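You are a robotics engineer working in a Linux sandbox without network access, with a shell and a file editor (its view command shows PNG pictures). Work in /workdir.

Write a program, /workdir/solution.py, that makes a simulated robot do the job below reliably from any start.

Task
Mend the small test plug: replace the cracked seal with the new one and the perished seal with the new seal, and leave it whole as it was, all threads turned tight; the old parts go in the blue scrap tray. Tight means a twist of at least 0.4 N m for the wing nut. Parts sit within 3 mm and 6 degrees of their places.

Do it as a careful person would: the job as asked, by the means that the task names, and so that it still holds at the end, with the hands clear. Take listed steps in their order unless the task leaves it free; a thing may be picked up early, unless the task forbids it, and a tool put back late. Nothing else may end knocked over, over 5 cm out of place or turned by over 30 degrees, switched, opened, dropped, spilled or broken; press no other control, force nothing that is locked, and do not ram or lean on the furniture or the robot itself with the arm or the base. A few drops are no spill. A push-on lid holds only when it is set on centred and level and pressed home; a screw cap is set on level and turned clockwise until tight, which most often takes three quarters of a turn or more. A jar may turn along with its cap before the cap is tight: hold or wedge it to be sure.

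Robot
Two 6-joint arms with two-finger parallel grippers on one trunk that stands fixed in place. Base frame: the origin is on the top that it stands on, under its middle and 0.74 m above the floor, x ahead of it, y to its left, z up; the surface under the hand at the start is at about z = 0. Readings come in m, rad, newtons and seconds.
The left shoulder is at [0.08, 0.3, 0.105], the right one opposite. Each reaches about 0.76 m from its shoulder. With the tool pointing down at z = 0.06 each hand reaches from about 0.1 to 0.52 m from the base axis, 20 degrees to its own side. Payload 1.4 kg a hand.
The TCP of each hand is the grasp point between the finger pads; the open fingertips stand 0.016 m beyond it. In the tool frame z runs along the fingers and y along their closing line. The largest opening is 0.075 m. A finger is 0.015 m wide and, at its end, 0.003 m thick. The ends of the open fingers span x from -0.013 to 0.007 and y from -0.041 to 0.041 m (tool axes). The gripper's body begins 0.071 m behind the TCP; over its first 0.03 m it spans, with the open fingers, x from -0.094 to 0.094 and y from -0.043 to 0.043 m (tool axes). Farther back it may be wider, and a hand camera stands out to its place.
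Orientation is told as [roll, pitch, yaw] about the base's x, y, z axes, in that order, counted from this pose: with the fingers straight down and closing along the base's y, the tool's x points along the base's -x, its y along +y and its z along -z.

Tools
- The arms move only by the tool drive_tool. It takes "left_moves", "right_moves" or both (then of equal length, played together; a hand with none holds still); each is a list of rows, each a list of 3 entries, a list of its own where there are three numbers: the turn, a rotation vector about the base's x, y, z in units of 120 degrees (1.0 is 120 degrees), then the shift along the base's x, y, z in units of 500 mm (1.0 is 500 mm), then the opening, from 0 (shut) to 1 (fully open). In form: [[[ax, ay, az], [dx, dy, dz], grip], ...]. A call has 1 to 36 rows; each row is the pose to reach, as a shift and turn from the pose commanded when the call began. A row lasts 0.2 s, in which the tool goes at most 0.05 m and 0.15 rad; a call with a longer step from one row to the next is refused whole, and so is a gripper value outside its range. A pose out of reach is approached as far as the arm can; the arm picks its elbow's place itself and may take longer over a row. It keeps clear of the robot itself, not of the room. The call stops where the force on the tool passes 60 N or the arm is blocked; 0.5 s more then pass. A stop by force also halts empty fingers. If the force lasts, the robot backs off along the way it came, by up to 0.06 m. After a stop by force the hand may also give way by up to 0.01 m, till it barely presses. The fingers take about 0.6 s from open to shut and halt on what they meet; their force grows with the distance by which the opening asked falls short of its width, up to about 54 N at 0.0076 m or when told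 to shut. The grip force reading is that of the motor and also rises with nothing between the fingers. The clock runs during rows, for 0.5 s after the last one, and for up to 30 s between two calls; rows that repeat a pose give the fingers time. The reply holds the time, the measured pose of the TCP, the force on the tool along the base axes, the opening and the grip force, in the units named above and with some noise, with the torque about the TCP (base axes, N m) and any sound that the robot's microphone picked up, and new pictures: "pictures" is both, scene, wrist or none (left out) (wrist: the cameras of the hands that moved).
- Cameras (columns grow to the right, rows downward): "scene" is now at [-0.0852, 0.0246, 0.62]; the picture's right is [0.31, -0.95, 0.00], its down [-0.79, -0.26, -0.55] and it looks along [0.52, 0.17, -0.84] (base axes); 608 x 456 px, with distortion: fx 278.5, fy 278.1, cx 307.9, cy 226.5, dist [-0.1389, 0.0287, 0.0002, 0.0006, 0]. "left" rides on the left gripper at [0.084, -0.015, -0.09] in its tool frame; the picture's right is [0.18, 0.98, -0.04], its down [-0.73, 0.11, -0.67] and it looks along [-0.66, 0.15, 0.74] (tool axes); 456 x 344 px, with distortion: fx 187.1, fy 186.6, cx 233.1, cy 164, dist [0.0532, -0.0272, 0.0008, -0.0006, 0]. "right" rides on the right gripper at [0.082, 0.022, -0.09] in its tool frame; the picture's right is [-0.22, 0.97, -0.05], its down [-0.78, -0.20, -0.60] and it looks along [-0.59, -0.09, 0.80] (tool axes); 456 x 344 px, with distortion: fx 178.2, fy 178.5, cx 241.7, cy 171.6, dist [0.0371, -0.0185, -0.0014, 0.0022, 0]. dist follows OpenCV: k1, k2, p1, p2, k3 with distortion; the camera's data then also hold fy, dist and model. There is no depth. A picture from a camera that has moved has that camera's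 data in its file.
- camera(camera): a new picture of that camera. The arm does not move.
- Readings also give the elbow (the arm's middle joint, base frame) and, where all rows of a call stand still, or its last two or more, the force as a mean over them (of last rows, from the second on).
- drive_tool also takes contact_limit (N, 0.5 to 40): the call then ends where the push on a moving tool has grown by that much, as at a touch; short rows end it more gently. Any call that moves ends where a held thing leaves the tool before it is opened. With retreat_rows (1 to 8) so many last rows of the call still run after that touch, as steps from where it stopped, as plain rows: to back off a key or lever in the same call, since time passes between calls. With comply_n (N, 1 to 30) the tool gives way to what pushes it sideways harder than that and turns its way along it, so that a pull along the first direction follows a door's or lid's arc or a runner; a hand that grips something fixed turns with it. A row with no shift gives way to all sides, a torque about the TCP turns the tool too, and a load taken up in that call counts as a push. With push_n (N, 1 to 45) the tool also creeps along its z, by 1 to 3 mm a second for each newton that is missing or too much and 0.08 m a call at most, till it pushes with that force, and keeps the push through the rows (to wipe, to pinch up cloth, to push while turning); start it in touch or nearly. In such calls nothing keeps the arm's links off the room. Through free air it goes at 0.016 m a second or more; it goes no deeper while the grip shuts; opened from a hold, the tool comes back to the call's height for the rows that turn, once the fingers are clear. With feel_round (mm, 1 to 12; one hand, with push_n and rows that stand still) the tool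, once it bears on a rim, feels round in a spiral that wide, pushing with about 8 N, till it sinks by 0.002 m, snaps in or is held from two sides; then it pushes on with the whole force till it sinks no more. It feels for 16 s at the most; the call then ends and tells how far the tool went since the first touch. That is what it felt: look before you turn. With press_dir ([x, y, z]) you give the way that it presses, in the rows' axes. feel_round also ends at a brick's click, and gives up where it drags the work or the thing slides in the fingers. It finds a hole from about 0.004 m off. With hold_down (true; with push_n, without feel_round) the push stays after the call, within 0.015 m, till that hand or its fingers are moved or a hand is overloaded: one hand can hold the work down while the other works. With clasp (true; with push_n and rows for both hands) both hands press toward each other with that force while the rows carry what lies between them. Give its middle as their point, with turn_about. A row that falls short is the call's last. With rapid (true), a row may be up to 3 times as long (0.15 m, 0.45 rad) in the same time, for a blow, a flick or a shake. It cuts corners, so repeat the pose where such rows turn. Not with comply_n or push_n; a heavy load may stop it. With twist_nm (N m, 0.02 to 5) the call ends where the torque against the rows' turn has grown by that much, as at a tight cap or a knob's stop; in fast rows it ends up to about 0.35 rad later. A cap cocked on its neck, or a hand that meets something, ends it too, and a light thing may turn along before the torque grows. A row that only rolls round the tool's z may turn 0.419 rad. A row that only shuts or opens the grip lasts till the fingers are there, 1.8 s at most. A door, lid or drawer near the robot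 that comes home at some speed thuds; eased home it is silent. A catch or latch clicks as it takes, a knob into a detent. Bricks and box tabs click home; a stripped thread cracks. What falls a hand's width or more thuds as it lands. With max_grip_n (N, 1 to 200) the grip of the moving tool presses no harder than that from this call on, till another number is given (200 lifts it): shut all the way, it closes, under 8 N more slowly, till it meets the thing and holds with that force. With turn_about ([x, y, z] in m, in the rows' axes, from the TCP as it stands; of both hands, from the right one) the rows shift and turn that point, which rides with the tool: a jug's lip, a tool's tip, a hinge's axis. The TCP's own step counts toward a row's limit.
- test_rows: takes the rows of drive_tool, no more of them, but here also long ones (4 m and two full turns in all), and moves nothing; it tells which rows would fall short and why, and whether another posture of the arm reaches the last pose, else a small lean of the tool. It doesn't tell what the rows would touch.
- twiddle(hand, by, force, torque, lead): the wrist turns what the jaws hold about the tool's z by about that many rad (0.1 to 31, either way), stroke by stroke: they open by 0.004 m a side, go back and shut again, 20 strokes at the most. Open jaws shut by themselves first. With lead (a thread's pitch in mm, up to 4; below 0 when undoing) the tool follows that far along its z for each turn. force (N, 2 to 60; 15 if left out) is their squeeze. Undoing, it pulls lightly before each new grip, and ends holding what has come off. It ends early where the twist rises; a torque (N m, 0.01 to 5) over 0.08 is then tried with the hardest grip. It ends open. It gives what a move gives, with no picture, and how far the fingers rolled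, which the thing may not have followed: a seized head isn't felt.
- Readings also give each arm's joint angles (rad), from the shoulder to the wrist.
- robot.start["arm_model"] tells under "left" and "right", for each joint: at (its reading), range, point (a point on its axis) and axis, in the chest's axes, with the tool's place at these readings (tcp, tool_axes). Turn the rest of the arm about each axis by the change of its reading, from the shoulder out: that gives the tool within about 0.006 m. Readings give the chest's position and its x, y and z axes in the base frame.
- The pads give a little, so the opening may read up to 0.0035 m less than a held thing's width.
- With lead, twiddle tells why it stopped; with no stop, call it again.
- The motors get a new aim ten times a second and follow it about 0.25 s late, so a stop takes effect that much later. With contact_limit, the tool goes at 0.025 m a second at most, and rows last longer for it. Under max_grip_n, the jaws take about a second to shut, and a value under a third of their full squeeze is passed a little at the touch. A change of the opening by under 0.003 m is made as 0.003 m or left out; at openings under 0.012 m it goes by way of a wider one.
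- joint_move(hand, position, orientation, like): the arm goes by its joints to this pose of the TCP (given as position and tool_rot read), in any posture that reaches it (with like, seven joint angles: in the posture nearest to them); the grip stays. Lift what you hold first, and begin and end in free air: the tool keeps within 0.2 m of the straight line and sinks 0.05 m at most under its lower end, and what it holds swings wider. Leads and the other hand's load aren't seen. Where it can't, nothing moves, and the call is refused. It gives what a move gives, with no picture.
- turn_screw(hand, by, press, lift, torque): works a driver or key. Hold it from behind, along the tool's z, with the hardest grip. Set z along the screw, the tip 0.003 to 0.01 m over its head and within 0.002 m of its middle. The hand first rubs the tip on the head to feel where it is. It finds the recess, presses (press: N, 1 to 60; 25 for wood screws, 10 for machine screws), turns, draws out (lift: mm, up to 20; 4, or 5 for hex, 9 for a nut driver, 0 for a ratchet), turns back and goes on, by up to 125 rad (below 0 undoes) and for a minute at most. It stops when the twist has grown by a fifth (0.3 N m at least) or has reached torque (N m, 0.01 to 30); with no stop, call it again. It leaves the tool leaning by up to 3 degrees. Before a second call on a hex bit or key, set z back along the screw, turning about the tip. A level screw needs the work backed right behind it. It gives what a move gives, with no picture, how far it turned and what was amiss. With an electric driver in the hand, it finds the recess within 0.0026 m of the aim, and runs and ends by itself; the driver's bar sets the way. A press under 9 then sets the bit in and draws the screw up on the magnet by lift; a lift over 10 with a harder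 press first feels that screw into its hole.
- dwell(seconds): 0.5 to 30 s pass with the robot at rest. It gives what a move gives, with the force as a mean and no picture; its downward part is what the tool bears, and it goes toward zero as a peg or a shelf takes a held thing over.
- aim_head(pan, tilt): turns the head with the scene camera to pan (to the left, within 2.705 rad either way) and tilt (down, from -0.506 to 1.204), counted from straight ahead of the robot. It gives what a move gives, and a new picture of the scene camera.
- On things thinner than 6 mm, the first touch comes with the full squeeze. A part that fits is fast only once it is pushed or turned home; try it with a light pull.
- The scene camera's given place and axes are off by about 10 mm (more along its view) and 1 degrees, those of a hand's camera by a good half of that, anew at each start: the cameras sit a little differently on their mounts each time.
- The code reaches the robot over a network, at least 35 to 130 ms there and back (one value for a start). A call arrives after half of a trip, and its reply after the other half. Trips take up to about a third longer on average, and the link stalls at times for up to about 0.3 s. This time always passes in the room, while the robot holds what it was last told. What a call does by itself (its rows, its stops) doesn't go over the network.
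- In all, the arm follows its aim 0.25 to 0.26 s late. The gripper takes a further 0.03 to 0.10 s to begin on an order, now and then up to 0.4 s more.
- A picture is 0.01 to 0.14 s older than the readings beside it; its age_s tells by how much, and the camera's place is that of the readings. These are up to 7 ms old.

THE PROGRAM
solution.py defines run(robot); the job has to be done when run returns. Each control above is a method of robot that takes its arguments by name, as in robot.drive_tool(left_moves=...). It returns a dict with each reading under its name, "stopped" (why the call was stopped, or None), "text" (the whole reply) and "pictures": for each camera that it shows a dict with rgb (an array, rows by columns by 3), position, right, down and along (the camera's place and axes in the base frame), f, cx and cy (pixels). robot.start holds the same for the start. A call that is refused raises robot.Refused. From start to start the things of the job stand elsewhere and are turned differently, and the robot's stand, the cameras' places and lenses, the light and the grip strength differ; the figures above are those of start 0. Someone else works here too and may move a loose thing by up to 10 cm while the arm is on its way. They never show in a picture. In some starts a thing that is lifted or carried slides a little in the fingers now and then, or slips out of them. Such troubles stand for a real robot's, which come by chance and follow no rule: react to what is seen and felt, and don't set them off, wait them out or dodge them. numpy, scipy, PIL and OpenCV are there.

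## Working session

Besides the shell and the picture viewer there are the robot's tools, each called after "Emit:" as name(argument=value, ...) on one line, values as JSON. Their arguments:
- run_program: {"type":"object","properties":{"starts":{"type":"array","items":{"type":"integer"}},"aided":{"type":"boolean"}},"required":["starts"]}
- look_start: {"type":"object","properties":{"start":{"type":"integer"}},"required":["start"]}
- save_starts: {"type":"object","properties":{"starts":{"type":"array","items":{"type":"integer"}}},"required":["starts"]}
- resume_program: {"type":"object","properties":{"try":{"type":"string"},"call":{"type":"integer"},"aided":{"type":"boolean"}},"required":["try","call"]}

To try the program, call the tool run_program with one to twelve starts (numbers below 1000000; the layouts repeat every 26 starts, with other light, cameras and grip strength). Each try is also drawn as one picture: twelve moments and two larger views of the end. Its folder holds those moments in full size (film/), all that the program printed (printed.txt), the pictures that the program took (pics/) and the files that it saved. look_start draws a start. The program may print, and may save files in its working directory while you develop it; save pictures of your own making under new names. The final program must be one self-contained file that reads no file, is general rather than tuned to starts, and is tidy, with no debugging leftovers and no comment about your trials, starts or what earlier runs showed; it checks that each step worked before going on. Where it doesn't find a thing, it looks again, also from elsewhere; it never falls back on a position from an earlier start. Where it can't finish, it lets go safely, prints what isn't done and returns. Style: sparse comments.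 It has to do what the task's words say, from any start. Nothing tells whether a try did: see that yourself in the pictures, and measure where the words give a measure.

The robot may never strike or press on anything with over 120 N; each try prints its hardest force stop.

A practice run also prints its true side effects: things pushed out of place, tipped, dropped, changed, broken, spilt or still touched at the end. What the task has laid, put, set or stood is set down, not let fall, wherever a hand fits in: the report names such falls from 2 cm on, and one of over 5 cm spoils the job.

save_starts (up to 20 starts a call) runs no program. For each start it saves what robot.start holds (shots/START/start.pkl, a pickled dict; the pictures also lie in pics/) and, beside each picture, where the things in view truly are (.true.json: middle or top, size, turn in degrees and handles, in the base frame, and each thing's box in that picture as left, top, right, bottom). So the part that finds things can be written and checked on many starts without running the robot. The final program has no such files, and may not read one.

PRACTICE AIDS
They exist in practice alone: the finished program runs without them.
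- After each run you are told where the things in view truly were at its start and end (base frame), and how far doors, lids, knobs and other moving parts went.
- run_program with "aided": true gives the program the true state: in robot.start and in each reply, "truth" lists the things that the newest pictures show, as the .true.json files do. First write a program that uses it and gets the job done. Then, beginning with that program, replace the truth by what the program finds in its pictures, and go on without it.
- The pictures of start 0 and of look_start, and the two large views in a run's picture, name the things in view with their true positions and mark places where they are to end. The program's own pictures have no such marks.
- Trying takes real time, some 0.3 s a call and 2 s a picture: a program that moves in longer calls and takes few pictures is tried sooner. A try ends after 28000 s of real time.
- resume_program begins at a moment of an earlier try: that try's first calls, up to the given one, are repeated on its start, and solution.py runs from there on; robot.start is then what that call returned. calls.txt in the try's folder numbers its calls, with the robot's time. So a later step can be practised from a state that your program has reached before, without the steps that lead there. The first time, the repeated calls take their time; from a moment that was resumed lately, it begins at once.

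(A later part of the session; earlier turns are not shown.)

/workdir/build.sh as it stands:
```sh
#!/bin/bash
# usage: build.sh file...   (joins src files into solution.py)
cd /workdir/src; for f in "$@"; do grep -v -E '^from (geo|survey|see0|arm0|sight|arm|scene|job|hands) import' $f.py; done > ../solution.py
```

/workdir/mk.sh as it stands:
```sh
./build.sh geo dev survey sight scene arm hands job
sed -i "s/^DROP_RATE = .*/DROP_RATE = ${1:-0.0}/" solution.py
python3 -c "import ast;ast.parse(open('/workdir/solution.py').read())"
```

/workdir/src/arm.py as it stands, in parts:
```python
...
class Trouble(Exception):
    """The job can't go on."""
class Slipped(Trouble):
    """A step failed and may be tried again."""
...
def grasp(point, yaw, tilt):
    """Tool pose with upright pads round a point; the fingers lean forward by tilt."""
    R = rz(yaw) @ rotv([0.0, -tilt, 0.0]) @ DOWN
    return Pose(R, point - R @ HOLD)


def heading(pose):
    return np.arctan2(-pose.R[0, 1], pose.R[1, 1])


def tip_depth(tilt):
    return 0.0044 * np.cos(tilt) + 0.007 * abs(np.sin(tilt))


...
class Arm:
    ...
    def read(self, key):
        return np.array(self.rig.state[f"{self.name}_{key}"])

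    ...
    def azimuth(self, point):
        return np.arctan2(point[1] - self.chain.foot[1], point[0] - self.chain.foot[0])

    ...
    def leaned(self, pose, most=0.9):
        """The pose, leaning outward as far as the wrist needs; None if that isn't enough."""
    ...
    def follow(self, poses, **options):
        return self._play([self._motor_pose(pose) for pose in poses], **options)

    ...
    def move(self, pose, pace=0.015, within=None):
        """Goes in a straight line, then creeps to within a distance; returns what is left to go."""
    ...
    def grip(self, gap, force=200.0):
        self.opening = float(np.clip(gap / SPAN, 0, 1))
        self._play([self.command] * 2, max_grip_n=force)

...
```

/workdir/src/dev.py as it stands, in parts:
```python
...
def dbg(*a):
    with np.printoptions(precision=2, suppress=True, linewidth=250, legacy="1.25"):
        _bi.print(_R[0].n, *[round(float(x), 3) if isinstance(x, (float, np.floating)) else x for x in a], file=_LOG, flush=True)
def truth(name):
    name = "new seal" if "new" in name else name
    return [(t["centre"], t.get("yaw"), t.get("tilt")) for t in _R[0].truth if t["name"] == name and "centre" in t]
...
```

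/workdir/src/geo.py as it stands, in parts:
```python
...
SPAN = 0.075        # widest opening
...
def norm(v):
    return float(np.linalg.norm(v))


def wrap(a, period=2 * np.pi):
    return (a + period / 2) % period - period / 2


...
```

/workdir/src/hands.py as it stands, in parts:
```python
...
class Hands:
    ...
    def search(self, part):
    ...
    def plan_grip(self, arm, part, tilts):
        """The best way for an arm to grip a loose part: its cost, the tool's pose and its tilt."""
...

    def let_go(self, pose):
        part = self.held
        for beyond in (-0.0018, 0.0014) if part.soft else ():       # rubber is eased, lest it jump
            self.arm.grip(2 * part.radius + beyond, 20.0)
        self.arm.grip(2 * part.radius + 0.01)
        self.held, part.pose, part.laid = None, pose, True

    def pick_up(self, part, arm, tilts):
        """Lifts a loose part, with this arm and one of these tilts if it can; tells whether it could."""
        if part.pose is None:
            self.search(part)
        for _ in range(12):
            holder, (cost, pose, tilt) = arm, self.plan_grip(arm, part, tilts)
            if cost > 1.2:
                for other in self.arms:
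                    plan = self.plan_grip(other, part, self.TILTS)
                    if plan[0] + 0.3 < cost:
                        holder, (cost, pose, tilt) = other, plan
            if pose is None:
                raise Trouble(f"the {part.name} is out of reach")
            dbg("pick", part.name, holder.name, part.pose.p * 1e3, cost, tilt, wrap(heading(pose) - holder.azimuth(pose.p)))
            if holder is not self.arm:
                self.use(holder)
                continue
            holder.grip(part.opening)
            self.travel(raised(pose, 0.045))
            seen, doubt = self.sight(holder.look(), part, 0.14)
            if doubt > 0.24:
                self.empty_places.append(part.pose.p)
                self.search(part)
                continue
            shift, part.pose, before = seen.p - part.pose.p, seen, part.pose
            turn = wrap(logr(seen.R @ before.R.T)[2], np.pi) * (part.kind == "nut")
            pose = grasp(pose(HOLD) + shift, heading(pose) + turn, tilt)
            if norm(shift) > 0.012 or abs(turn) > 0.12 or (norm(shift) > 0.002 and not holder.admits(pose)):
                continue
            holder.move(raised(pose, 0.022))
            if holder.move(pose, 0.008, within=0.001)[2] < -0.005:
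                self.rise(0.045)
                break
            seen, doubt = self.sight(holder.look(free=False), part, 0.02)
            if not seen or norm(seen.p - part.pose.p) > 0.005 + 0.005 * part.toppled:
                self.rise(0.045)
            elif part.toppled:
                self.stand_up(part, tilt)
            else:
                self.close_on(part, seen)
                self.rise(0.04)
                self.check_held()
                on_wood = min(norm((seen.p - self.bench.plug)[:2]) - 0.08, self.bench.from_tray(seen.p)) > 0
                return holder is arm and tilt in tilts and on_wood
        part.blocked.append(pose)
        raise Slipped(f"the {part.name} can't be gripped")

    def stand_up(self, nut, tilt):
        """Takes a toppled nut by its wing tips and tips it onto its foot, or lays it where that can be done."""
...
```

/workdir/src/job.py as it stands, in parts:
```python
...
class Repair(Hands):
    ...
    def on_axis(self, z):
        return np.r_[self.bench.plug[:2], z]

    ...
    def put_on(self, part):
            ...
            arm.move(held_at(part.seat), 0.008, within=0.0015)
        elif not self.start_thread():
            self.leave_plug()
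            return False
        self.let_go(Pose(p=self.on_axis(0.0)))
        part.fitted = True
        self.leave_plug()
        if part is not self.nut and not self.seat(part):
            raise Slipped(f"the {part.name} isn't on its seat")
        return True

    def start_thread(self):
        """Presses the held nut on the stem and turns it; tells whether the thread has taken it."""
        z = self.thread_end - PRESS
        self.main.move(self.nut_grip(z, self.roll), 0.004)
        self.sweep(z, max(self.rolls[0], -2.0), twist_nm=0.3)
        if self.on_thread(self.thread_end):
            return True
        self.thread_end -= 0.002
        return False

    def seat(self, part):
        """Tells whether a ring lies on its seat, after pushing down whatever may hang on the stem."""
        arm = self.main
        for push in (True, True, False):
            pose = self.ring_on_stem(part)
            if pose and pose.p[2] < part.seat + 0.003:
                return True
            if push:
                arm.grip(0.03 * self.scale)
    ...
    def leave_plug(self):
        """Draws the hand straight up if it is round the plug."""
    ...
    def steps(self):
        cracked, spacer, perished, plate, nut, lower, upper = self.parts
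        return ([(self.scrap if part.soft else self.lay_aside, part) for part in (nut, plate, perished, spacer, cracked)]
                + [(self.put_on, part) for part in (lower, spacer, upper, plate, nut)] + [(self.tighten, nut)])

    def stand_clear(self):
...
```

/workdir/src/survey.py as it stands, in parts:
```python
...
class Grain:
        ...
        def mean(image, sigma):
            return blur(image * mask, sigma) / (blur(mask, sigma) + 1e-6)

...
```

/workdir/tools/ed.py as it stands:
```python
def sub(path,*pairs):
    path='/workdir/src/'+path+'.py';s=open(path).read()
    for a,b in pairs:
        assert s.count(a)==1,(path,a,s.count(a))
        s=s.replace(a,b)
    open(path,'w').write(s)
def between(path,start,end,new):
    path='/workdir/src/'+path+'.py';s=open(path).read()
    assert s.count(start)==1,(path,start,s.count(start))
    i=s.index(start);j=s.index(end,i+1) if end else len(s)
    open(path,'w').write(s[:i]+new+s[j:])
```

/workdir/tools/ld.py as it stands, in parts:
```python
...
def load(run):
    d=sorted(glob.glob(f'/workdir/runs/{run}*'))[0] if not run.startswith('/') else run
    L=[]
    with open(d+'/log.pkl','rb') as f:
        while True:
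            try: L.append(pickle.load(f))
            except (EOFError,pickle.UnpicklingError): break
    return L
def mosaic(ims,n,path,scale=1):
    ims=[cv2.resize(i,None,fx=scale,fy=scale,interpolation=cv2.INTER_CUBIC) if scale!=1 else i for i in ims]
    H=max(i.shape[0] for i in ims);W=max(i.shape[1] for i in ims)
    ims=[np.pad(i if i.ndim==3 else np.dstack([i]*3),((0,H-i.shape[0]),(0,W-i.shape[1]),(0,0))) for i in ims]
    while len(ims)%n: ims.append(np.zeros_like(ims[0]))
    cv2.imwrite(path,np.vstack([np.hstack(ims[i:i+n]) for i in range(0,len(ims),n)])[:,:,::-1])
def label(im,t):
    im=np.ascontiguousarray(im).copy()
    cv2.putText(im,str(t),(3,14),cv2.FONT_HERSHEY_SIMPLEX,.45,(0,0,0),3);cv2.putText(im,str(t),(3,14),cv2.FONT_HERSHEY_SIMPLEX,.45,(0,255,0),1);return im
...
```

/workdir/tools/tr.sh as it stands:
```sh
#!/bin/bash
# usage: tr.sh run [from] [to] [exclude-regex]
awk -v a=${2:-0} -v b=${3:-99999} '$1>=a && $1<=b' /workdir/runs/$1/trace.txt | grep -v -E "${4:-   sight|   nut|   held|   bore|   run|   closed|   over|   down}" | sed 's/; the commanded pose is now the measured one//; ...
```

```bash
cd /workdir; for r in runs/024*; do echo "== $r"; grep -E "SLIPPED|SLID|>> drive|DROP" $r/trace.txt | grep -v "torque" | cut -c1-170 | head -12; done; grep -h "on stem.*new seal \[" runs/024*/trace.txt | cut -c1-140
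```

```text
== runs/024_start61
211       >> drive_tool heard: thud stopped in row 17 (left hand): the held thing left the tool; the commanded pose is now the measured one
211 SLIPPED stopped in row 17 (left hand): the held thing left the tool; the commanded pose is now the measured one [([0.327, 0.291, 0.013], 1.0, 0)]
213 SLIPPED the wing nut isn't in the hand [([0.327, 0.291, 0.013], 1.0, 0)]
267       >> drive_tool stopped in row 1 (left hand): the held thing left the tool; the commanded pose is now the measured one
338       >> drive_tool stopped in row 1 (left hand): the held thing left the tool; the commanded pose is now the measured one
== runs/024_start62
== runs/024_start63
280       >> drive_tool stopped in row 2 (left hand): the held thing left the tool; the commanded pose is now the measured one
352       >> drive_tool stopped in row 2 (left hand): the held thing left the tool; the commanded pose is now the measured one
== runs/024_start64
257       >> drive_tool stopped in row 1 (right hand): the held thing left the tool; the commanded pose is now the measured one
406       >> drive_tool stopped in row 2 (right hand): the held thing left the tool; the commanded pose is now the measured one
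== runs/024_start65
299       >> drive_tool stopped in row 1 (left hand): the held thing left the tool; the commanded pose is now the measured one
371       >> drive_tool stopped in row 2 (left hand): the held thing left the tool; the commanded pose is now the measured one
509    SLID upper new seal [-0.01 -0.08  1.69] [0. 0. 0.]
== runs/024_start66
== runs/024_start67
253       >> drive_tool stopped in row 2 (left hand): the held thing left the tool; the commanded pose is now the measured one
326       >> drive_tool stopped in row 2 (left hand): the held thing left the tool; the commanded pose is now the measured one
== runs/024_start68
480       >> drive_tool stopped in row 1 (right hand): the held thing left the tool; the commanded pose is now the measured one
614       >> drive_tool heard: thud stopped in row 7 (right hand): the held thing left the tool; the commanded pose is now the measured one
614 SLIPPED stopped in row 7 (right hand): the held thing left the tool; the commanded pose is now the measured one [([0.321, -0.147, -0.002], -69.0, 0)]
616 SLIPPED the pressure plate isn't in the hand [([0.321, -0.147, -0.002], -69.0, 0)]
== runs/024_start73
280       >> drive_tool stopped in row 2 (left hand): the held thing left the tool; the commanded pose is now the measured one
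== runs/024_start78
291       >> drive_tool stopped in row 2 (left hand): the held thing left the tool; the commanded pose is now the measured one
359       >> drive_tool stopped in row 2 (left hand): the held thing left the tool; the commanded pose is now the measured one
488       >> drive_tool stopped in row 1 (left hand): the held thing left the tool; the commanded pose is now the measured one
== runs/024_start82
362       >> drive_tool stopped in row 1 (left hand): the held thing left the tool; the commanded pose is now the measured one
501 SLIPPED the lower new seal can't be gripped [([0.463, 0.063, -0.004], None, None), ([0.176, -0.215, -0.004], None, None)]
== runs/024_start86
231    on stem pressure plate [0.63 0.43 0.53 0.41] 0 new seal [-0.45  0.52]
303    on stem yellow spacer [0.61 0.52 0.53 0.46] 0 new seal [-1.35 -0.07]
409    on stem lower new seal [0.6  0.49 0.55 0.48] 0 new seal [ 0.45 -0.23]
448    on stem yellow spacer [0.63 0.54 0.54 0.47] 0 new seal [-1.5 -0.3]
493    on stem upper new seal [0.62 0.5  0.56 0.46] 0 new seal [ 0.52 -0.37]
533    on stem pressure plate [0.63 0.46 0.53 0.44] 0 new seal [-0.3   0.07]
411    on stem lower new seal [0.58 0.41 0.48 0.38] 0 new seal [-0.6   1.35]
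571    on stem upper new seal [0.6  0.43 0.5  0.35] 0 new seal [-0.3  0.9]
243    on stem pressure plate [0.63 0.46 0.57 0.48] 0 new seal [-0.52 -0.6 ]
427    on stem lower new seal [0.62 0.56 0.56 0.5 ] 0 new seal [-1.2  0.3]
509    on stem upper new seal [0.62 0.51 0.59 0.51] 0 new seal [0.45 0.45]
550    on stem pressure plate [0.62 0.48 0.56 0.48] 0 new seal [-0.75 -0.37]
218    on stem pressure plate [0.65 0.41 0.58 0.36] 0 new seal [0.45 0.15]
518    on stem lower new seal [0.6  0.45 0.53 0.43] 0 new seal [-0.83 -0.6 ]
595    on stem upper new seal [0.51 0.46 0.52 0.35] 2 new seal [-3.67 -1.8 ]
608    on stem upper new seal [0.61 0.46 0.42 0.35] 0 new seal [-1.65 -0.9 ]
647    on stem pressure plate [0.67 0.42 0.56 0.34] 0 new seal [-0.15 -0.75]
262    on stem pressure plate [0.57 0.42 0.48 0.33] 0 new seal [ 0.15 -0.68]
443    on stem lower new seal [0.59 0.44 0.56 0.47] 0 new seal [0.3  0.15]
528    on stem upper new seal [0.59 0.49 0.49 0.39] 0 new seal [-1.12  0.6 ]
566    on stem pressure plate [0.57 0.44 0.5  0.37] 0 new seal [-0.52  0.15]
259    on stem pressure plate [0.59 0.4  0.51 0.33] 0 new seal [-0.07  0.52]
328    on stem yellow spacer [0.59 0.47 0.5  0.38] 0 new seal [-1.28  0.  ]
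438    on stem lower new seal [0.59 0.45 0.52 0.45] 0 new seal [0.07 0.45]
474    on stem yellow spacer [0.6  0.47 0.52 0.41] 0 new seal [-1.05  0.  ]
517    on stem upper new seal [0.61 0.46 0.55 0.39] 0 new seal [0.98 0.  ]
555    on stem pressure plate [0.59 0.43 0.48 0.39] 0 new seal [ 0.15 -0.07]
217    on stem pressure plate [0.64 0.41 0.54 0.39] 0 new seal [-0.45  0.15]
458    on stem lower new seal [0.59 0.46 0.52 0.45] 0 new seal [-1.57 -0.3 ]
535    on stem upper new seal [0.61 0.49 0.54 0.44] 0 new seal [-0.52 -0.07]
575    on stem pressure plate [0.64 0.46 0.55 0.41] 0 new seal [ 0.38 -0.3 ]
223    on stem pressure plate [0.61 0.41 0.52 0.37] 0 new seal [-0.3  -0.15]
510    on stem lower new seal [0.57 0.48 0.49 0.37] 0 new seal [-0.67 -0.45]
592    on stem upper new seal [0.61 0.47 0.55 0.45] 0 new seal [0.38 0.45]
622    on stem pressure plate [0.47 0.59 0.31 0.25] 1 new seal [0.75 0.53]
636    on stem pressure plate [0.48 0.59 0.31 0.3 ] 1 new seal [1.12 0.3 ]
648    on stem pressure plate [0.48 0.58 0.37 0.31] 1 new seal [0.67 0.67]
690    on stem pressure plate [0.61 0.45 0.49 0.33] 0 new seal [-0.9  0. ]
247    on stem pressure plate [0.58 0.43 0.54 0.4 ] 0 new seal [0.6 0.3]
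420    on stem lower new seal [0.59 0.47 0.53 0.45] 0 new seal [-0.6   0.82]
502    on stem upper new seal [0.6  0.48 0.51 0.41] 0 new seal [-0.15 -1.12]
543    on stem pressure plate [0.59 0.45 0.5  0.38] 0 new seal [-0.83  0.15]
260    on stem pressure plate [0.56 0.43 0.49 0.36] 0 new seal [0.3 1.2]
432    on stem lower new seal [0.6  0.46 0.56 0.48] 0 new seal [0.45 0.3 ]
512    on stem upper new seal [0.62 0.46 0.56 0.48] 0 new seal [0.9  1.27]
549    on stem pressure plate [0.58 0.45 0.47 0.34] 0 new seal [-1.5   0.23]
603    on stem lower new seal [0.56 0.41 0.5  0.38] 0 new seal [0.45 0.45]
721    on stem upper new seal [0.63 0.43 0.51 0.38] 0 new seal [-0.98  1.05]
761    on stem pressure plate [0.59 0.38 0.53 0.35] 0 new seal [ 0.07 -0.52]
222    on stem pressure plate [0.53 0.42 0.46 0.33] 0 new seal [ 0.67 -0.15]
296    on stem yellow spacer [0.57 0.46 0.47 0.37] 0 new seal [-0.52 -0.75]
408    on stem lower new seal [0.58 0.5  0.5  0.4 ] 0 new seal [-0.45 -1.2 ]
450    on stem yellow spacer [0.58 0.48 0.48 0.38] 0 new seal [-0.75 -0.9 ]
494    on stem upper new seal [0.61 0.51 0.49 0.39] 0 new seal [-0.98 -0.23]
532    on stem pressure plate [0.54 0.44 0.45 0.34] 0 new seal [ 0.52 -0.45]
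```

```bash
cd /workdir && python3 - <<'E'
import sys,glob; sys.path.insert(0,'tools')
from ld import *
import numpy as np
L=load('024_start64')
for n in range(len(L)-1,0,-1):
    t=L[n][2].get('truth')
    if t:
        for x in t: print(x)
        break
for r in sorted(glob.glob('runs/02[34]*')):
    L=load('/workdir/'+r)
    D={}
    for n in range(len(L)-150,len(L)):
        t=L[n][2].get('truth') or []
        b=[x['centre'] for x in t if x['name']=='test plug body']
        if not b: continue
        for x in t:
            if x['name'] in('new seal','yellow spacer','pressure plate'):
                d=np.array(x['centre'])-b[0]
                D.setdefault((x['name'],d[2]>0),[]).append(d[:2]*1e3)
    print(r,*[f"{k[0]}{int(k[1])} {np.linalg.norm(np.mean(v,0)):.1f}" for k,v in sorted(D.items())])
E
```

```text
{'name': 'new seal', 'centre': [0.364, -0.057, 0.082], 'corners': [[0.339, -0.06, 0.087], [0.37, -0.081, 0.076], [0.388, -0.049, 0.076], [0.363, -0.032, 0.087]], 'top_z': 0.088}
{'name': 'yellow spacer', 'centre': [0.366, -0.055, 0.07], 'size': [0.049, 0.049, 0.01], 'yaw': 11.0, 'tilt': 0, 'foot_top_z': [0.065, 0.075]}
{'name': 'new seal', 'centre': [0.364, -0.057, 0.058], 'corners': [[0.342, -0.067, 0.064], [0.377, -0.078, 0.053], [0.388, -0.05, 0.064], [0.356, -0.033, 0.064]], 'top_z': 0.065}
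{'name': 'pressure plate', 'centre': [0.366, -0.056, 0.093], 'size': [0.051, 0.051, 0.01], 'yaw': -37.0, 'tilt': 0, 'foot_top_z': [0.088, 0.098]}
{'name': 'wing nut', 'centre': [0.366, -0.055, 0.115], 'size': [0.06, 0.031, 0.033], 'yaw': 38.0, 'tilt': 0, 'foot_top_z': [0.098, 0.131]}
{'name': 'cracked seal', 'centre': [0.365, 0.183, 0.001], 'corners': [[0.343, 0.194, 0.007], [0.349, 0.164, 0.007], [0.385, 0.17, 0.007], [0.377, 0.205, 0.007]], 'top_z': 0.008}
{'name': 'perished seal', 'centre': [0.327, 0.239, 0.001], 'corners': [[0.303, 0.247, 0.007], [0.322, 0.215, 0.007], [0.349, 0.228, 0.007], [0.337, 0.262, 0.007]], 'top_z': 0.008}
{'name': 'blue scrap tray inside', 'top': [0.346, 0.21, -0.005], 'size': [0.163, 0.114], 'yaw': -59.0}
{'name': 'blue scrap tray', 'centre': [0.346, 0.21, 0.006], 'size': [0.169, 0.12, 0.032], 'yaw': -59.0, 'tilt': 0, 'foot_top_z': [-0.009, 0.022]}
{'name': 'test plug body', 'centre': [0.366, -0.055, 0.069], 'size': [0.051, 0.05, 0.095], 'yaw': -85.0, 'tilt': 0, 'foot_top_z': [0.021, 0.117]}
runs/023_start44 new seal0 1.4 new seal1 1.0 pressure plate1 1.0 yellow spacer1 0.1
runs/023_start46 new seal0 0.3 new seal1 1.9 pressure plate1 1.0 yellow spacer1 0.8
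runs/023_start48 new seal0 0.1 new seal1 0.9 pressure plate1 0.7 yellow spacer1 0.1
runs/023_start49 new seal0 0.2 new seal1 2.3 pressure plate1 0.3 yellow spacer1 0.2
runs/023_start50 new seal0 1.2 new seal1 1.0 pressure plate1 0.1 yellow spacer1 0.0
runs/023_start51 new seal0 0.4 new seal1 1.2 pressure plate1 0.9 yellow spacer1 0.2
runs/023_start54 new seal0 1.2 new seal1 1.3 pressure plate1 0.1 yellow spacer0 0.0 yellow spacer1 0.0
runs/023_start60 new seal0 1.0 new seal1 0.8 pressure plate1 0.0 yellow spacer0 0.5 yellow spacer1 0.0
runs/024_start61 new seal0 1.2 new seal1 1.0 pressure plate1 0.8 yellow spacer0 1.1 yellow spacer1 0.8
runs/024_start62 new seal0 1.9 new seal1 0.1 pressure plate1 0.7 yellow spacer1 0.1
runs/024_start63 new seal0 0.9 new seal1 1.0 pressure plate1 0.0 yellow spacer1 0.0
runs/024_start64 new seal0 2.3 new seal1 2.6 pressure plate1 0.8 yellow spacer1 0.1
runs/024_start65 new seal0 1.0 new seal1 0.6 pressure plate1 0.1 yellow spacer1 0.5
runs/024_start66 new seal0 2.2 new seal1 0.8 pressure plate1 0.0 yellow spacer1 0.1
runs/024_start67 new seal0 1.0 new seal1 0.0 pressure plate1 0.8 yellow spacer1 0.0
runs/024_start68 new seal0 1.7 new seal1 0.9 pressure plate1 0.7 yellow spacer1 0.6
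runs/024_start73 new seal0 1.0 new seal1 1.0 pressure plate1 0.0 yellow spacer1 0.1
runs/024_start78 new seal0 1.0 new seal1 1.4 pressure plate1 1.0 yellow spacer1 0.9
runs/024_start82 new seal0 1.4 new seal1 2.3 pressure plate1 0.0 yellow spacer0 1.0 yellow spacer1 0.1
runs/024_start86 new seal0 1.4 new seal1 1.0 pressure plate1 0.3 yellow spacer0 0.0 yellow spacer1 1.0
```

```bash
cd /workdir && W=220 bash tools/tr.sh 024_start82 478 610 "   bore|   nut|   run"; grep -E "sight" runs/024_start82/trace.txt | head -12 | cut -c1-150
```

```text
479 >> test_rows right hand would fall short: row 3, 4 (row 3: the arm would meet the robot's body; short by 0.037 m and 0.0 rad; no clear posture reaches the last pose from here; it does with the tool turned by [-0.1
480 >> test_rows right hand would fall short: row 3, 4 (row 3: the arm would meet the robot's body; short by 0.023 m and 0.0 rad; no clear posture reaches the last pose from here; it does with the tool turned by [-0.2
481 pick lower new seal right [ 181.25 -200.25 0. ] 0.06 0.0 -0.4
485 >> test_rows right hand would fall short: row 3, 4 (row 3: the arm would meet the robot's body; short by 0.037 m and 0.0 rad; no clear posture reaches the last pose from here; it does with the tool turned by [-0.1
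486 >> test_rows right hand would fall short: row 3, 4 (row 3: the arm would meet the robot's body; short by 0.023 m and 0.0 rad; no clear posture reaches the last pose from here; it does with the tool turned by [-0.2
487 pick lower new seal left [ 181.25 -200.25 0. ] 0.344 0.3 -0.0
491 >> test_rows right hand would fall short: row 3, 4 (row 3: the arm would meet the robot's body; short by 0.037 m and 0.0 rad; no clear posture reaches the last pose from here; it does with the tool turned by [-0.1
492 >> test_rows right hand would fall short: row 3, 4 (row 3: the arm would meet the robot's body; short by 0.023 m and 0.0 rad; no clear posture reaches the last pose from here; it does with the tool turned by [-0.2
493 pick lower new seal right [ 181.25 -200.25 0. ] 0.06 0.0 -0.4
497 >> test_rows right hand would fall short: row 3, 4 (row 3: the arm would meet the robot's body; short by 0.037 m and 0.0 rad; no clear posture reaches the last pose from here; it does with the tool turned by [-0.1
498 >> test_rows right hand would fall short: row 3, 4 (row 3: the arm would meet the robot's body; short by 0.023 m and 0.0 rad; no clear posture reaches the last pose from here; it does with the tool turned by [-0.2
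499 pick lower new seal left [ 181.25 -200.25 0. ] 0.344 0.3 -0.0
501 SLIPPED the lower new seal can't be gripped [([0.463, 0.063, -0.004], None, None), ([0.176, -0.215, -0.004], None, None)]
505 sight lower new seal [ 181.25 -200.25 0. ] 0.747 new seal 1.0 -0.25
505 sight lower new seal [665.25 155.75 0. ] 0.545 new seal 0.0 1.133
   (+3)
507 >> test_rows right hand would fall short: row 3, 4 (row 3: the arm would meet the robot's body; short by 0.037 m and 0.0 rad; no clear posture reaches the last pose from here; it does with the tool turned by [-0.1
508 >> test_rows right hand would fall short: row 3, 4 (row 3: the arm would meet the robot's body; short by 0.023 m and 0.0 rad; no clear posture reaches the last pose from here; it does with the tool turned by [-0.2
509 pick lower new seal right [ 181.25 -200.25 0. ] 0.06 0.0 -0.4
512 >> test_rows left hand would fall short: row 2 (row 2: the arm would meet the other arm; short by 0.005 m and 0.017 rad; another posture of the arm reaches the last pose)
513 >> test_rows right hand would fall short: row 3, 4 (row 3: the arm would meet the robot's body; short by 0.037 m and 0.0 rad; no clear posture reaches the last pose from here; it does with the tool turned by [-0.1
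514 >> test_rows right hand would fall short: row 3, 4 (row 3: the arm would meet the robot's body; short by 0.023 m and 0.0 rad; no clear posture reaches the last pose from here; it does with the tool turned by [-0.2
515 pick lower new seal right [ 181.25 -200.25 0. ] 0.06 0.0 -0.4
520 sight lower new seal [ 171.25 -211.5 0. ] 0.714 new seal 1.0 0.015
521 >> test_rows left hand would fall short: row 2, 3, 4 (row 2: the arm would meet the other arm; short by 0.168 m and 0.209 rad; no clear posture reaches the last pose from here; it does with the tool turned by [-0.
522 >> test_rows right hand would fall short: row 2, 3, 4 (row 2: the arm would meet the robot's body; short by 0.01 m and 0.0 rad; no clear posture reaches the last pose from here; it does with the tool turned by [-0
523 >> test_rows right hand would fall short: row 2, 3, 4 (row 2: the arm would meet the robot's body; short by 0.004 m and 0.017 rad; no clear posture reaches the last pose from here; it does with the tool turned by 
524 pick lower new seal right [ 171.25 -211.5 0. ] 0.06 0.0 -0.4
529 sight lower new seal [ 171.5 -211.5 0. ] 0.728 new seal 1.0 -0.25
536 sight lower new seal [ 171.5 -211.25 0. ] 0.676 new seal 0.958 -0.25
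539 closed lower new seal 41.9 3.3 [-0.38 0. 18.32] [ 0.56 0.13 17.39]
539 held lower new seal [0.58 0.58 0.59] [ 0. -0. 0. 0. -0. 0.] 41.9 3.3
542 held lower new seal [0.61 0.61 0.62] [ 0. 0. 0. -0. -0. -0.] 41.6 2.9
542 spot [176. 56. 0.] 0.411
547 held lower new seal [0.62 0.62 0.63] [ 0. 0. 0. -0. 0. -0.] 41.6 3.3
558 sight lower new seal [174.75 53.75 0. ] 0.681 new seal 0.938 -0.247
559 >> test_rows left hand would fall short: row 1, 2, 3, 4 (row 1: the arm would meet the other arm; short by 0.205 m and 0.855 rad; no clear posture reaches the last pose from here)
559 pick lower new seal left [174.75 53.75 0. ] 0.06 0.12 -0.0
562 pick lower new seal left [174.75 53.75 0. ] 0.06 0.12 -0.0
567 sight lower new seal [175. 53.75 0. ] 0.748 new seal 1.0 -0.25
574 sight lower new seal [175.25 53.75 0. ] 0.722 new seal 0.957 -0.25
577 closed lower new seal 41.6 3.5 [ 1.45 0. 19.03] [ 1.82 0.25 18.99]
577 held lower new seal [0.61 0.61 0.61] [-0. 0. 0. -0. 0. -0.] 41.6 3.5
580 held lower new seal [0.62 0.64 0.64] [ 0. -0. 0. 0. -0. 0.] 41.6 3.4
   (+2)
592 entered [ 0.01 -0.41 2.14] [ 0. 0. -0.] [([0.463, 0.063, -0.004], None, None), ([0.384, 0.042, 0.098], None, None)] [([0.385, 0.042, 0.063], -94.0, 0)]
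603 on stem lower new seal [0.56 0.41 0.5 0.38] 0 new seal [0.45 0.45]
603 STEP put_on yellow spacer
604 pick yellow spacer left [250.75 5.25 0. ] 0.06 0.12 -0.0
609 sight yellow spacer [250.75 5.25 0. ] 0.73 new seal 1.0 -0.12
43    sight lower new seal [ 181.25 -200.25    0.  ] 0.744 new seal 1.0 0.0
43    sight lower new seal [726.25 160.75   0.  ] 0.616 new seal 0.0 0.45
43    sight lower new seal [709.   -82.75   0.  ] 0.574 old seal 0.0 0.619
43    sight lower new seal [664.75 155.     0.  ] 0.542 new seal 0.0 0.538
43    sight lower new seal [624.75 -75.     0.  ] 0.53 new seal 0.0 0.255
43    sight lower new seal [ 622.25 -185.5     0.  ] 0.495 old seal 0.118 0.403
43    sight lower new seal [382.  19.   0.] 0.434 new seal 0.293 0.311
43    sight lower new seal [639.25  42.     0.  ] 0.427 new seal 0.0 0.71
43    sight upper new seal [726.25 160.75   0.  ] 0.616 new seal 0.0 0.45
43    sight upper new seal [709.   -82.75   0.  ] 0.574 old seal 0.0 0.619
43    sight upper new seal [664.75 155.     0.  ] 0.542 new seal 0.0 0.538
43    sight upper new seal [624.75 -75.     0.  ] 0.53 new seal 0.0 0.255
```

View /workdir/runs/024_start64/film.png

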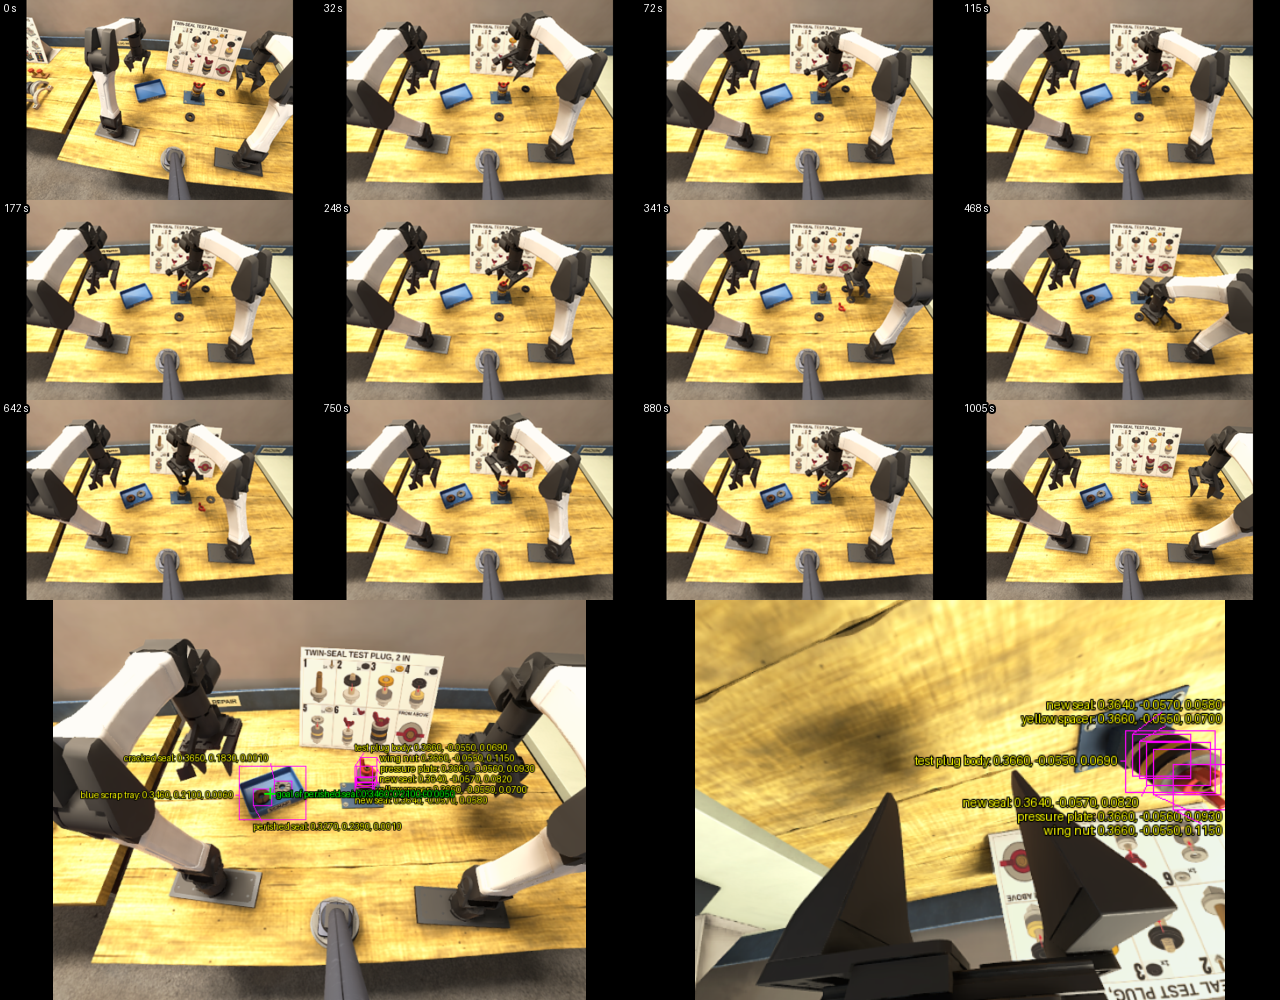

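```bash
cd /workdir && cat tools/rp2.py | head -60; python3 - <<'E'
import sys; sys.path.insert(0,'tools')
from ld import *
L=load('024_start64')
ims=[]
for n,(name,kw,o,_) in enumerate(L):
    if name=='camera' and 395<n<470:
        for k,p in o['pictures'].items(): ims.append(label(p['rgb'],n))
mosaic(ims[:16],4,'view/a.png')
E
```

```text
"""Replay of a logged run through the current code (a fake robot that returns the logged replies)."""
import sys,time;sys.path.insert(0,'/workdir/src');sys.path.insert(0,'/workdir/tools')
from ld import *
import builtins
builtins.dbg=lambda *a: print(*a)
builtins.truth=lambda n: None
from job import *
np.set_printoptions(precision=2,suppress=True,linewidth=200,legacy="1.25")
def toolpose(o,h): return Pose(Rotation.from_euler('xyz',o[h+'_tool_rot']).as_matrix()@DOWN,o[h+'_position'])
def views(run,upto=10**9,only=None):
    """All hand views of a run, placed as in the run."""
    L=load(run);state={};S={};V={}
    for n,(name,kw,o,tag) in enumerate(L[:upto+1]):
        state.update({k:x for k,x in o.items() if k!='pictures'})
        if name=='aim_head':
            v=View(o['pictures']['scene']);v.o=dict(state);v.h='scene';V[n]=v
        if name!='camera': continue
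        h=kw['camera']
        if h not in S:
            S[h]=Survey(Chain(state['arm_model'][h],np.array(state['chest position'])*UP),toolpose(state,h).inv()@camera_pose(o['pictures'][h]));continue
        s=S[h]
        if s.settled and only is not None and n not in only: continue
        v=View(o['pictures'][h]);v.q=np.array(state[h+'_joint angles'])[s.chain.use];v.gap=state[h+'_finger_gap'];v.o=dict(state);v.h=h
        v.hidden=hand_mask(v,s.mount,v.gap,.0015 if s.settled else .006)
        s.place(v);V[n]=v
        if len(s.views)==9 and not s.settled: s.settle()
    for v in V.values():
        if v.h!='scene': v.tool=v.pose@S[v.h].mount.inv()
    return L,S,V
def thing(o,name): return [t for t in o['truth'] if t['name']==name]
def stem_of(S,V,L):
    R=Repair.__new__(Repair);R.bench=Bench();h=[v.h for v in V.values() if v.h!='scene'][0]
    R.bench.plug=np.r_[thing(L[0][2],'wing nut')[0]['centre'][:2],STEM]
    return R.measure_stem(S[h].views[-6:]),h
def crop(v,c,polys=(),w=70,h=55,k=3,im=None):
    c=np.round(c).astype(int);im=np.pad(v.rgb if im is None else im,((200,200),(200,200),(0,0)))
    im=cv2.resize(im[c[1]-h+200:c[1]+h+200,c[0]-w+200:c[0]+w+200],None,fx=k,fy=k,interpolation=cv2.INTER_CUBIC)
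    for P,col in polys:
        px=((v.pixels(P)-c+[w,h]+.5)*k-.5)*16
        cv2.polylines(im,[cv2.convexHull(px.astype(np.int32))],True,col,1,cv2.LINE_AA,4)
    return im
```

View /workdir/view/a.png

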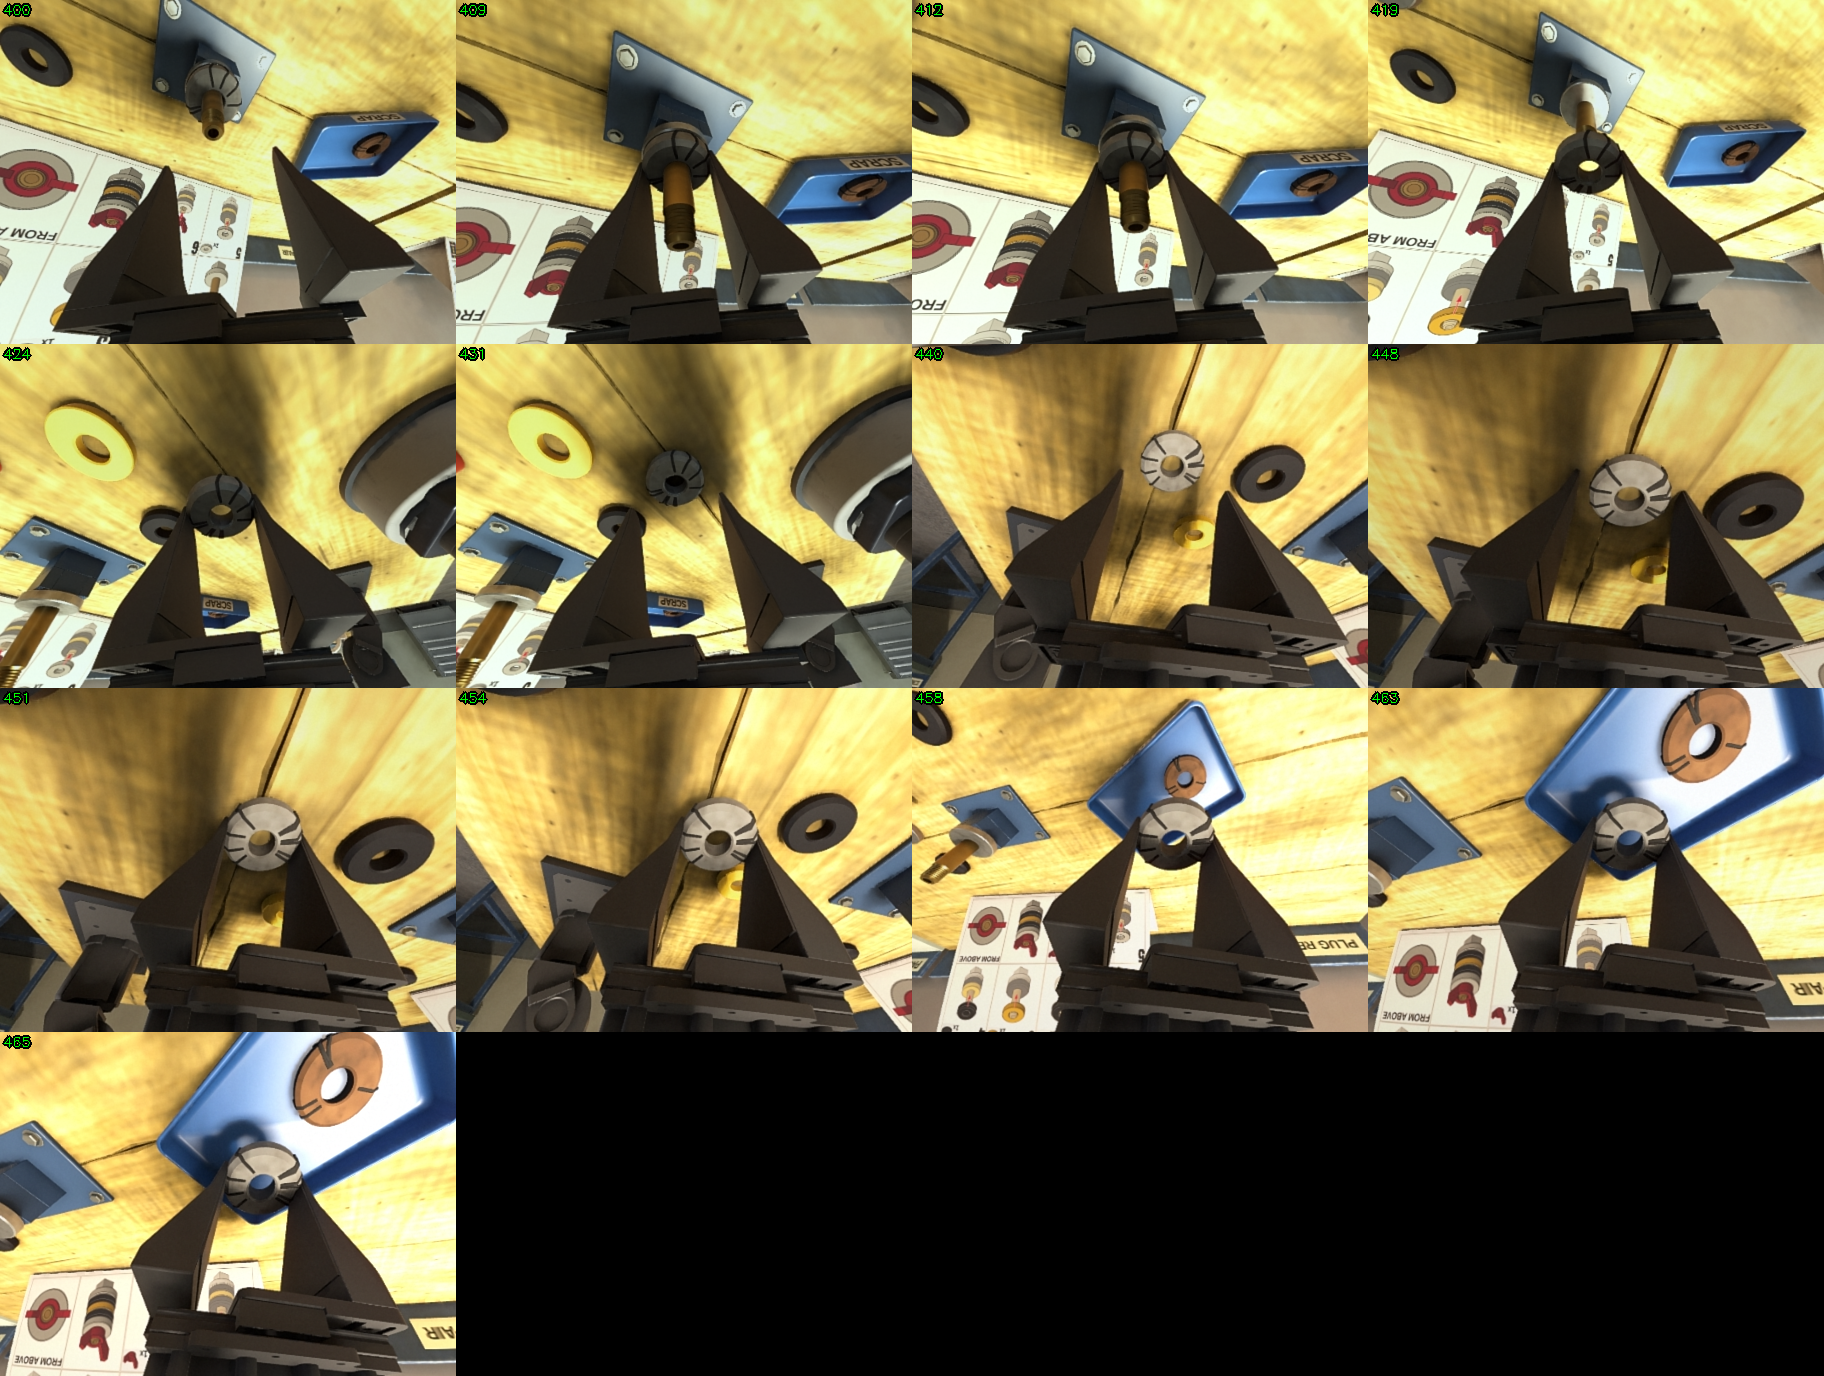

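```bash
cd /workdir && python3 - <<'E'
import sys; sys.path.insert(0,'tools')
from ed import *
sub('hands',
("""    def let_go(self, pose):
        part = self.held
        for beyond in (-0.0018, 0.0014) if part.soft else ():       # rubber is eased, lest it jump
            self.arm.grip(2 * part.radius + beyond, 20.0)
        self.arm.grip(2 * part.radius + 0.01)
        self.held, part.pose, part.laid = None, pose, True
""",
"""    def open_from(self, part):
        for beyond in (-0.0018, 0.0014) if part.soft else ():       # rubber is eased, lest it jump
            self.arm.grip(2 * part.radius + beyond, 20.0)
        self.arm.grip(2 * part.radius + 0.01)

    def let_go(self, pose):
        part = self.held
        self.open_from(part)
        self.held, part.pose, part.laid = None, pose, True

    def choose_grip(self, part, arm, tilts, plans):
        \"\"\"The arm, pose and tilt for a grip; a waiting arm is judged by its last plan, so that arms don't take turns.\"\"\"
        options = []
        for holder, leans, extra in [(arm, tuple(tilts), 0.0)] + [(other, self.TILTS, 0.3) for other in self.arms]:
            if holder is self.arm or (holder, leans) not in plans:
                plans[holder, leans] = self.plan_grip(holder, part, leans)
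            cost, pose, tilt = plans[holder, leans]
            options.append((cost + extra, holder, pose, tilt))
            if options[0][0] <= 1.2:
                break
        cost, *choice = min(options, key=lambda option: option[0])
        if cost == np.inf:
            raise Trouble(f"the {part.name} is out of reach")
        dbg("pick", part.name, choice[0].name, part.pose.p * 1e3, cost, choice[2], wrap(heading(choice[1]) - choice[0].azimuth(choice[1].p)))
        return choice
"""),
("""        for _ in range(12):
            holder, (cost, pose, tilt) = arm, self.plan_grip(arm, part, tilts)
            if cost > 1.2:
                for other in self.arms:
                    plan = self.plan_grip(other, part, self.TILTS)
                    if plan[0] + 0.3 < cost:
                        holder, (cost, pose, tilt) = other, plan
            if pose is None:
                raise Trouble(f"the {part.name} is out of reach")
            dbg("pick", part.name, holder.name, part.pose.p * 1e3, cost, tilt, wrap(heading(pose) - holder.azimuth(pose.p)))
""",
"""        plans = {}
        for _ in range(12):
            holder, pose, tilt = self.choose_grip(part, arm, tilts, plans)
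"""),
("""                self.empty_places.append(part.pose.p)
                self.search(part)
""",
"""                self.empty_places.append(part.pose.p)
                self.search(part)
                plans.clear()
"""),
("""                self.stand_up(part, tilt)
""",
"""                self.stand_up(part, tilt)
                plans.clear()
"""))
sub('job',
("""            raise Slipped(f"the {part.name} isn't on its seat")
        return True
""",
"""            raise Slipped(f"the {part.name} isn't on its seat")
        return True

    def centre(self, seal):
        \"\"\"Closes the fingers on a seal and on the rigid layer under it, from two sides.\"\"\"
        arm, level = self.main, self.on_axis(seal.seat - 0.006 + tip_depth(0.0))
        self.put_on(seal)
        poses = [arm.leaned(grasp(level, self.azimuth + roll, 0.0)) for roll in np.linspace(0.0, 1.5, 12)]
        if not seal.fitted or None in poses:
            return seal.fitted
        for way in (poses[:1], poses[1:]):
            arm.grip(SPAN)
            arm.follow(way, pace=0.015)
            arm.move(way[-1], within=0.0008)
            arm.grip(seal.grip, 12.0)
            dbg("   centre", arm.gap * 1e3, arm.read("finger_force"), (arm.pose.p - way[-1].p) * 1e3, truth("new"), truth("test plug body"))
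            self.open_from(seal)
            dbg("   centred", (arm.pose.p - way[-1].p) * 1e3, truth("new"), truth("test plug body"))
        self.leave_plug()
        return self.seat(seal)
"""),
("""        return ([(self.scrap if part.soft else self.lay_aside, part) for part in (nut, plate, perished, spacer, cracked)]
                + [(self.put_on, part) for part in (lower, spacer, upper, plate, nut)] + [(self.tighten, nut)])
""",
"""        return [(self.lay_aside, nut), (self.lay_aside, plate), (self.scrap, perished), (self.lay_aside, spacer),
                (self.scrap, cracked), (self.put_on, lower), (self.centre, lower), (self.put_on, spacer),
                (self.put_on, upper), (self.centre, upper), (self.put_on, plate), (self.put_on, nut), (self.tighten, nut)]
"""))
E
bash mk.sh; sed -n '/def sample/,/^def /p' src/s*.py | head -20; cat > tools/off.py <<'E'
import sys,glob; sys.path.insert(0,'/workdir/tools')
from ld import *
for r in sys.argv[1:]:
    L=load('/workdir/'+r)
    D={}
    for n in range(len(L)-150,len(L)):
        t=L[n][2].get('truth') or []
        b=[x['centre'] for x in t if x['name']=='test plug body']
        if not b: continue
        for x in t:
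            if x['name'] in('new seal',):
                d=np.array(x['centre'])-b[0]
                D.setdefault((x['name'],d[2]>0),[]).append(d[:2]*1e3)
    print(r,*[f"{k[0]}{int(k[1])} {np.linalg.norm(np.mean(v,0)):.1f}" for k,v in sorted(D.items())])
E
grep -n "STEP" runs/024_start64/trace.txt
```

```text
def sample(image, pixels):
    grid = np.clip(pixels, -1e4, 1e4).astype(np.float32)
    values = cv2.remap(image.astype(np.float32, copy=False), grid if grid.ndim == 3 else grid[None], None,
                       cv2.INTER_LINEAR)
    return values if grid.ndim == 3 else values[0]


def climb(score, x, steps, rounds=4):
23:43 STEP lay_aside wing nut
58:213 STEP lay_aside pressure plate
68:248 STEP scrap perished seal
93:362 STEP lay_aside yellow spacer
103:395 STEP scrap cracked seal
126:476 STEP put_on lower new seal
139:518 STEP put_on yellow spacer
151:555 STEP put_on upper new seal
165:608 STEP put_on pressure plate
177:647 STEP put_on wing nut
188:684 STEP tighten wing nut
```

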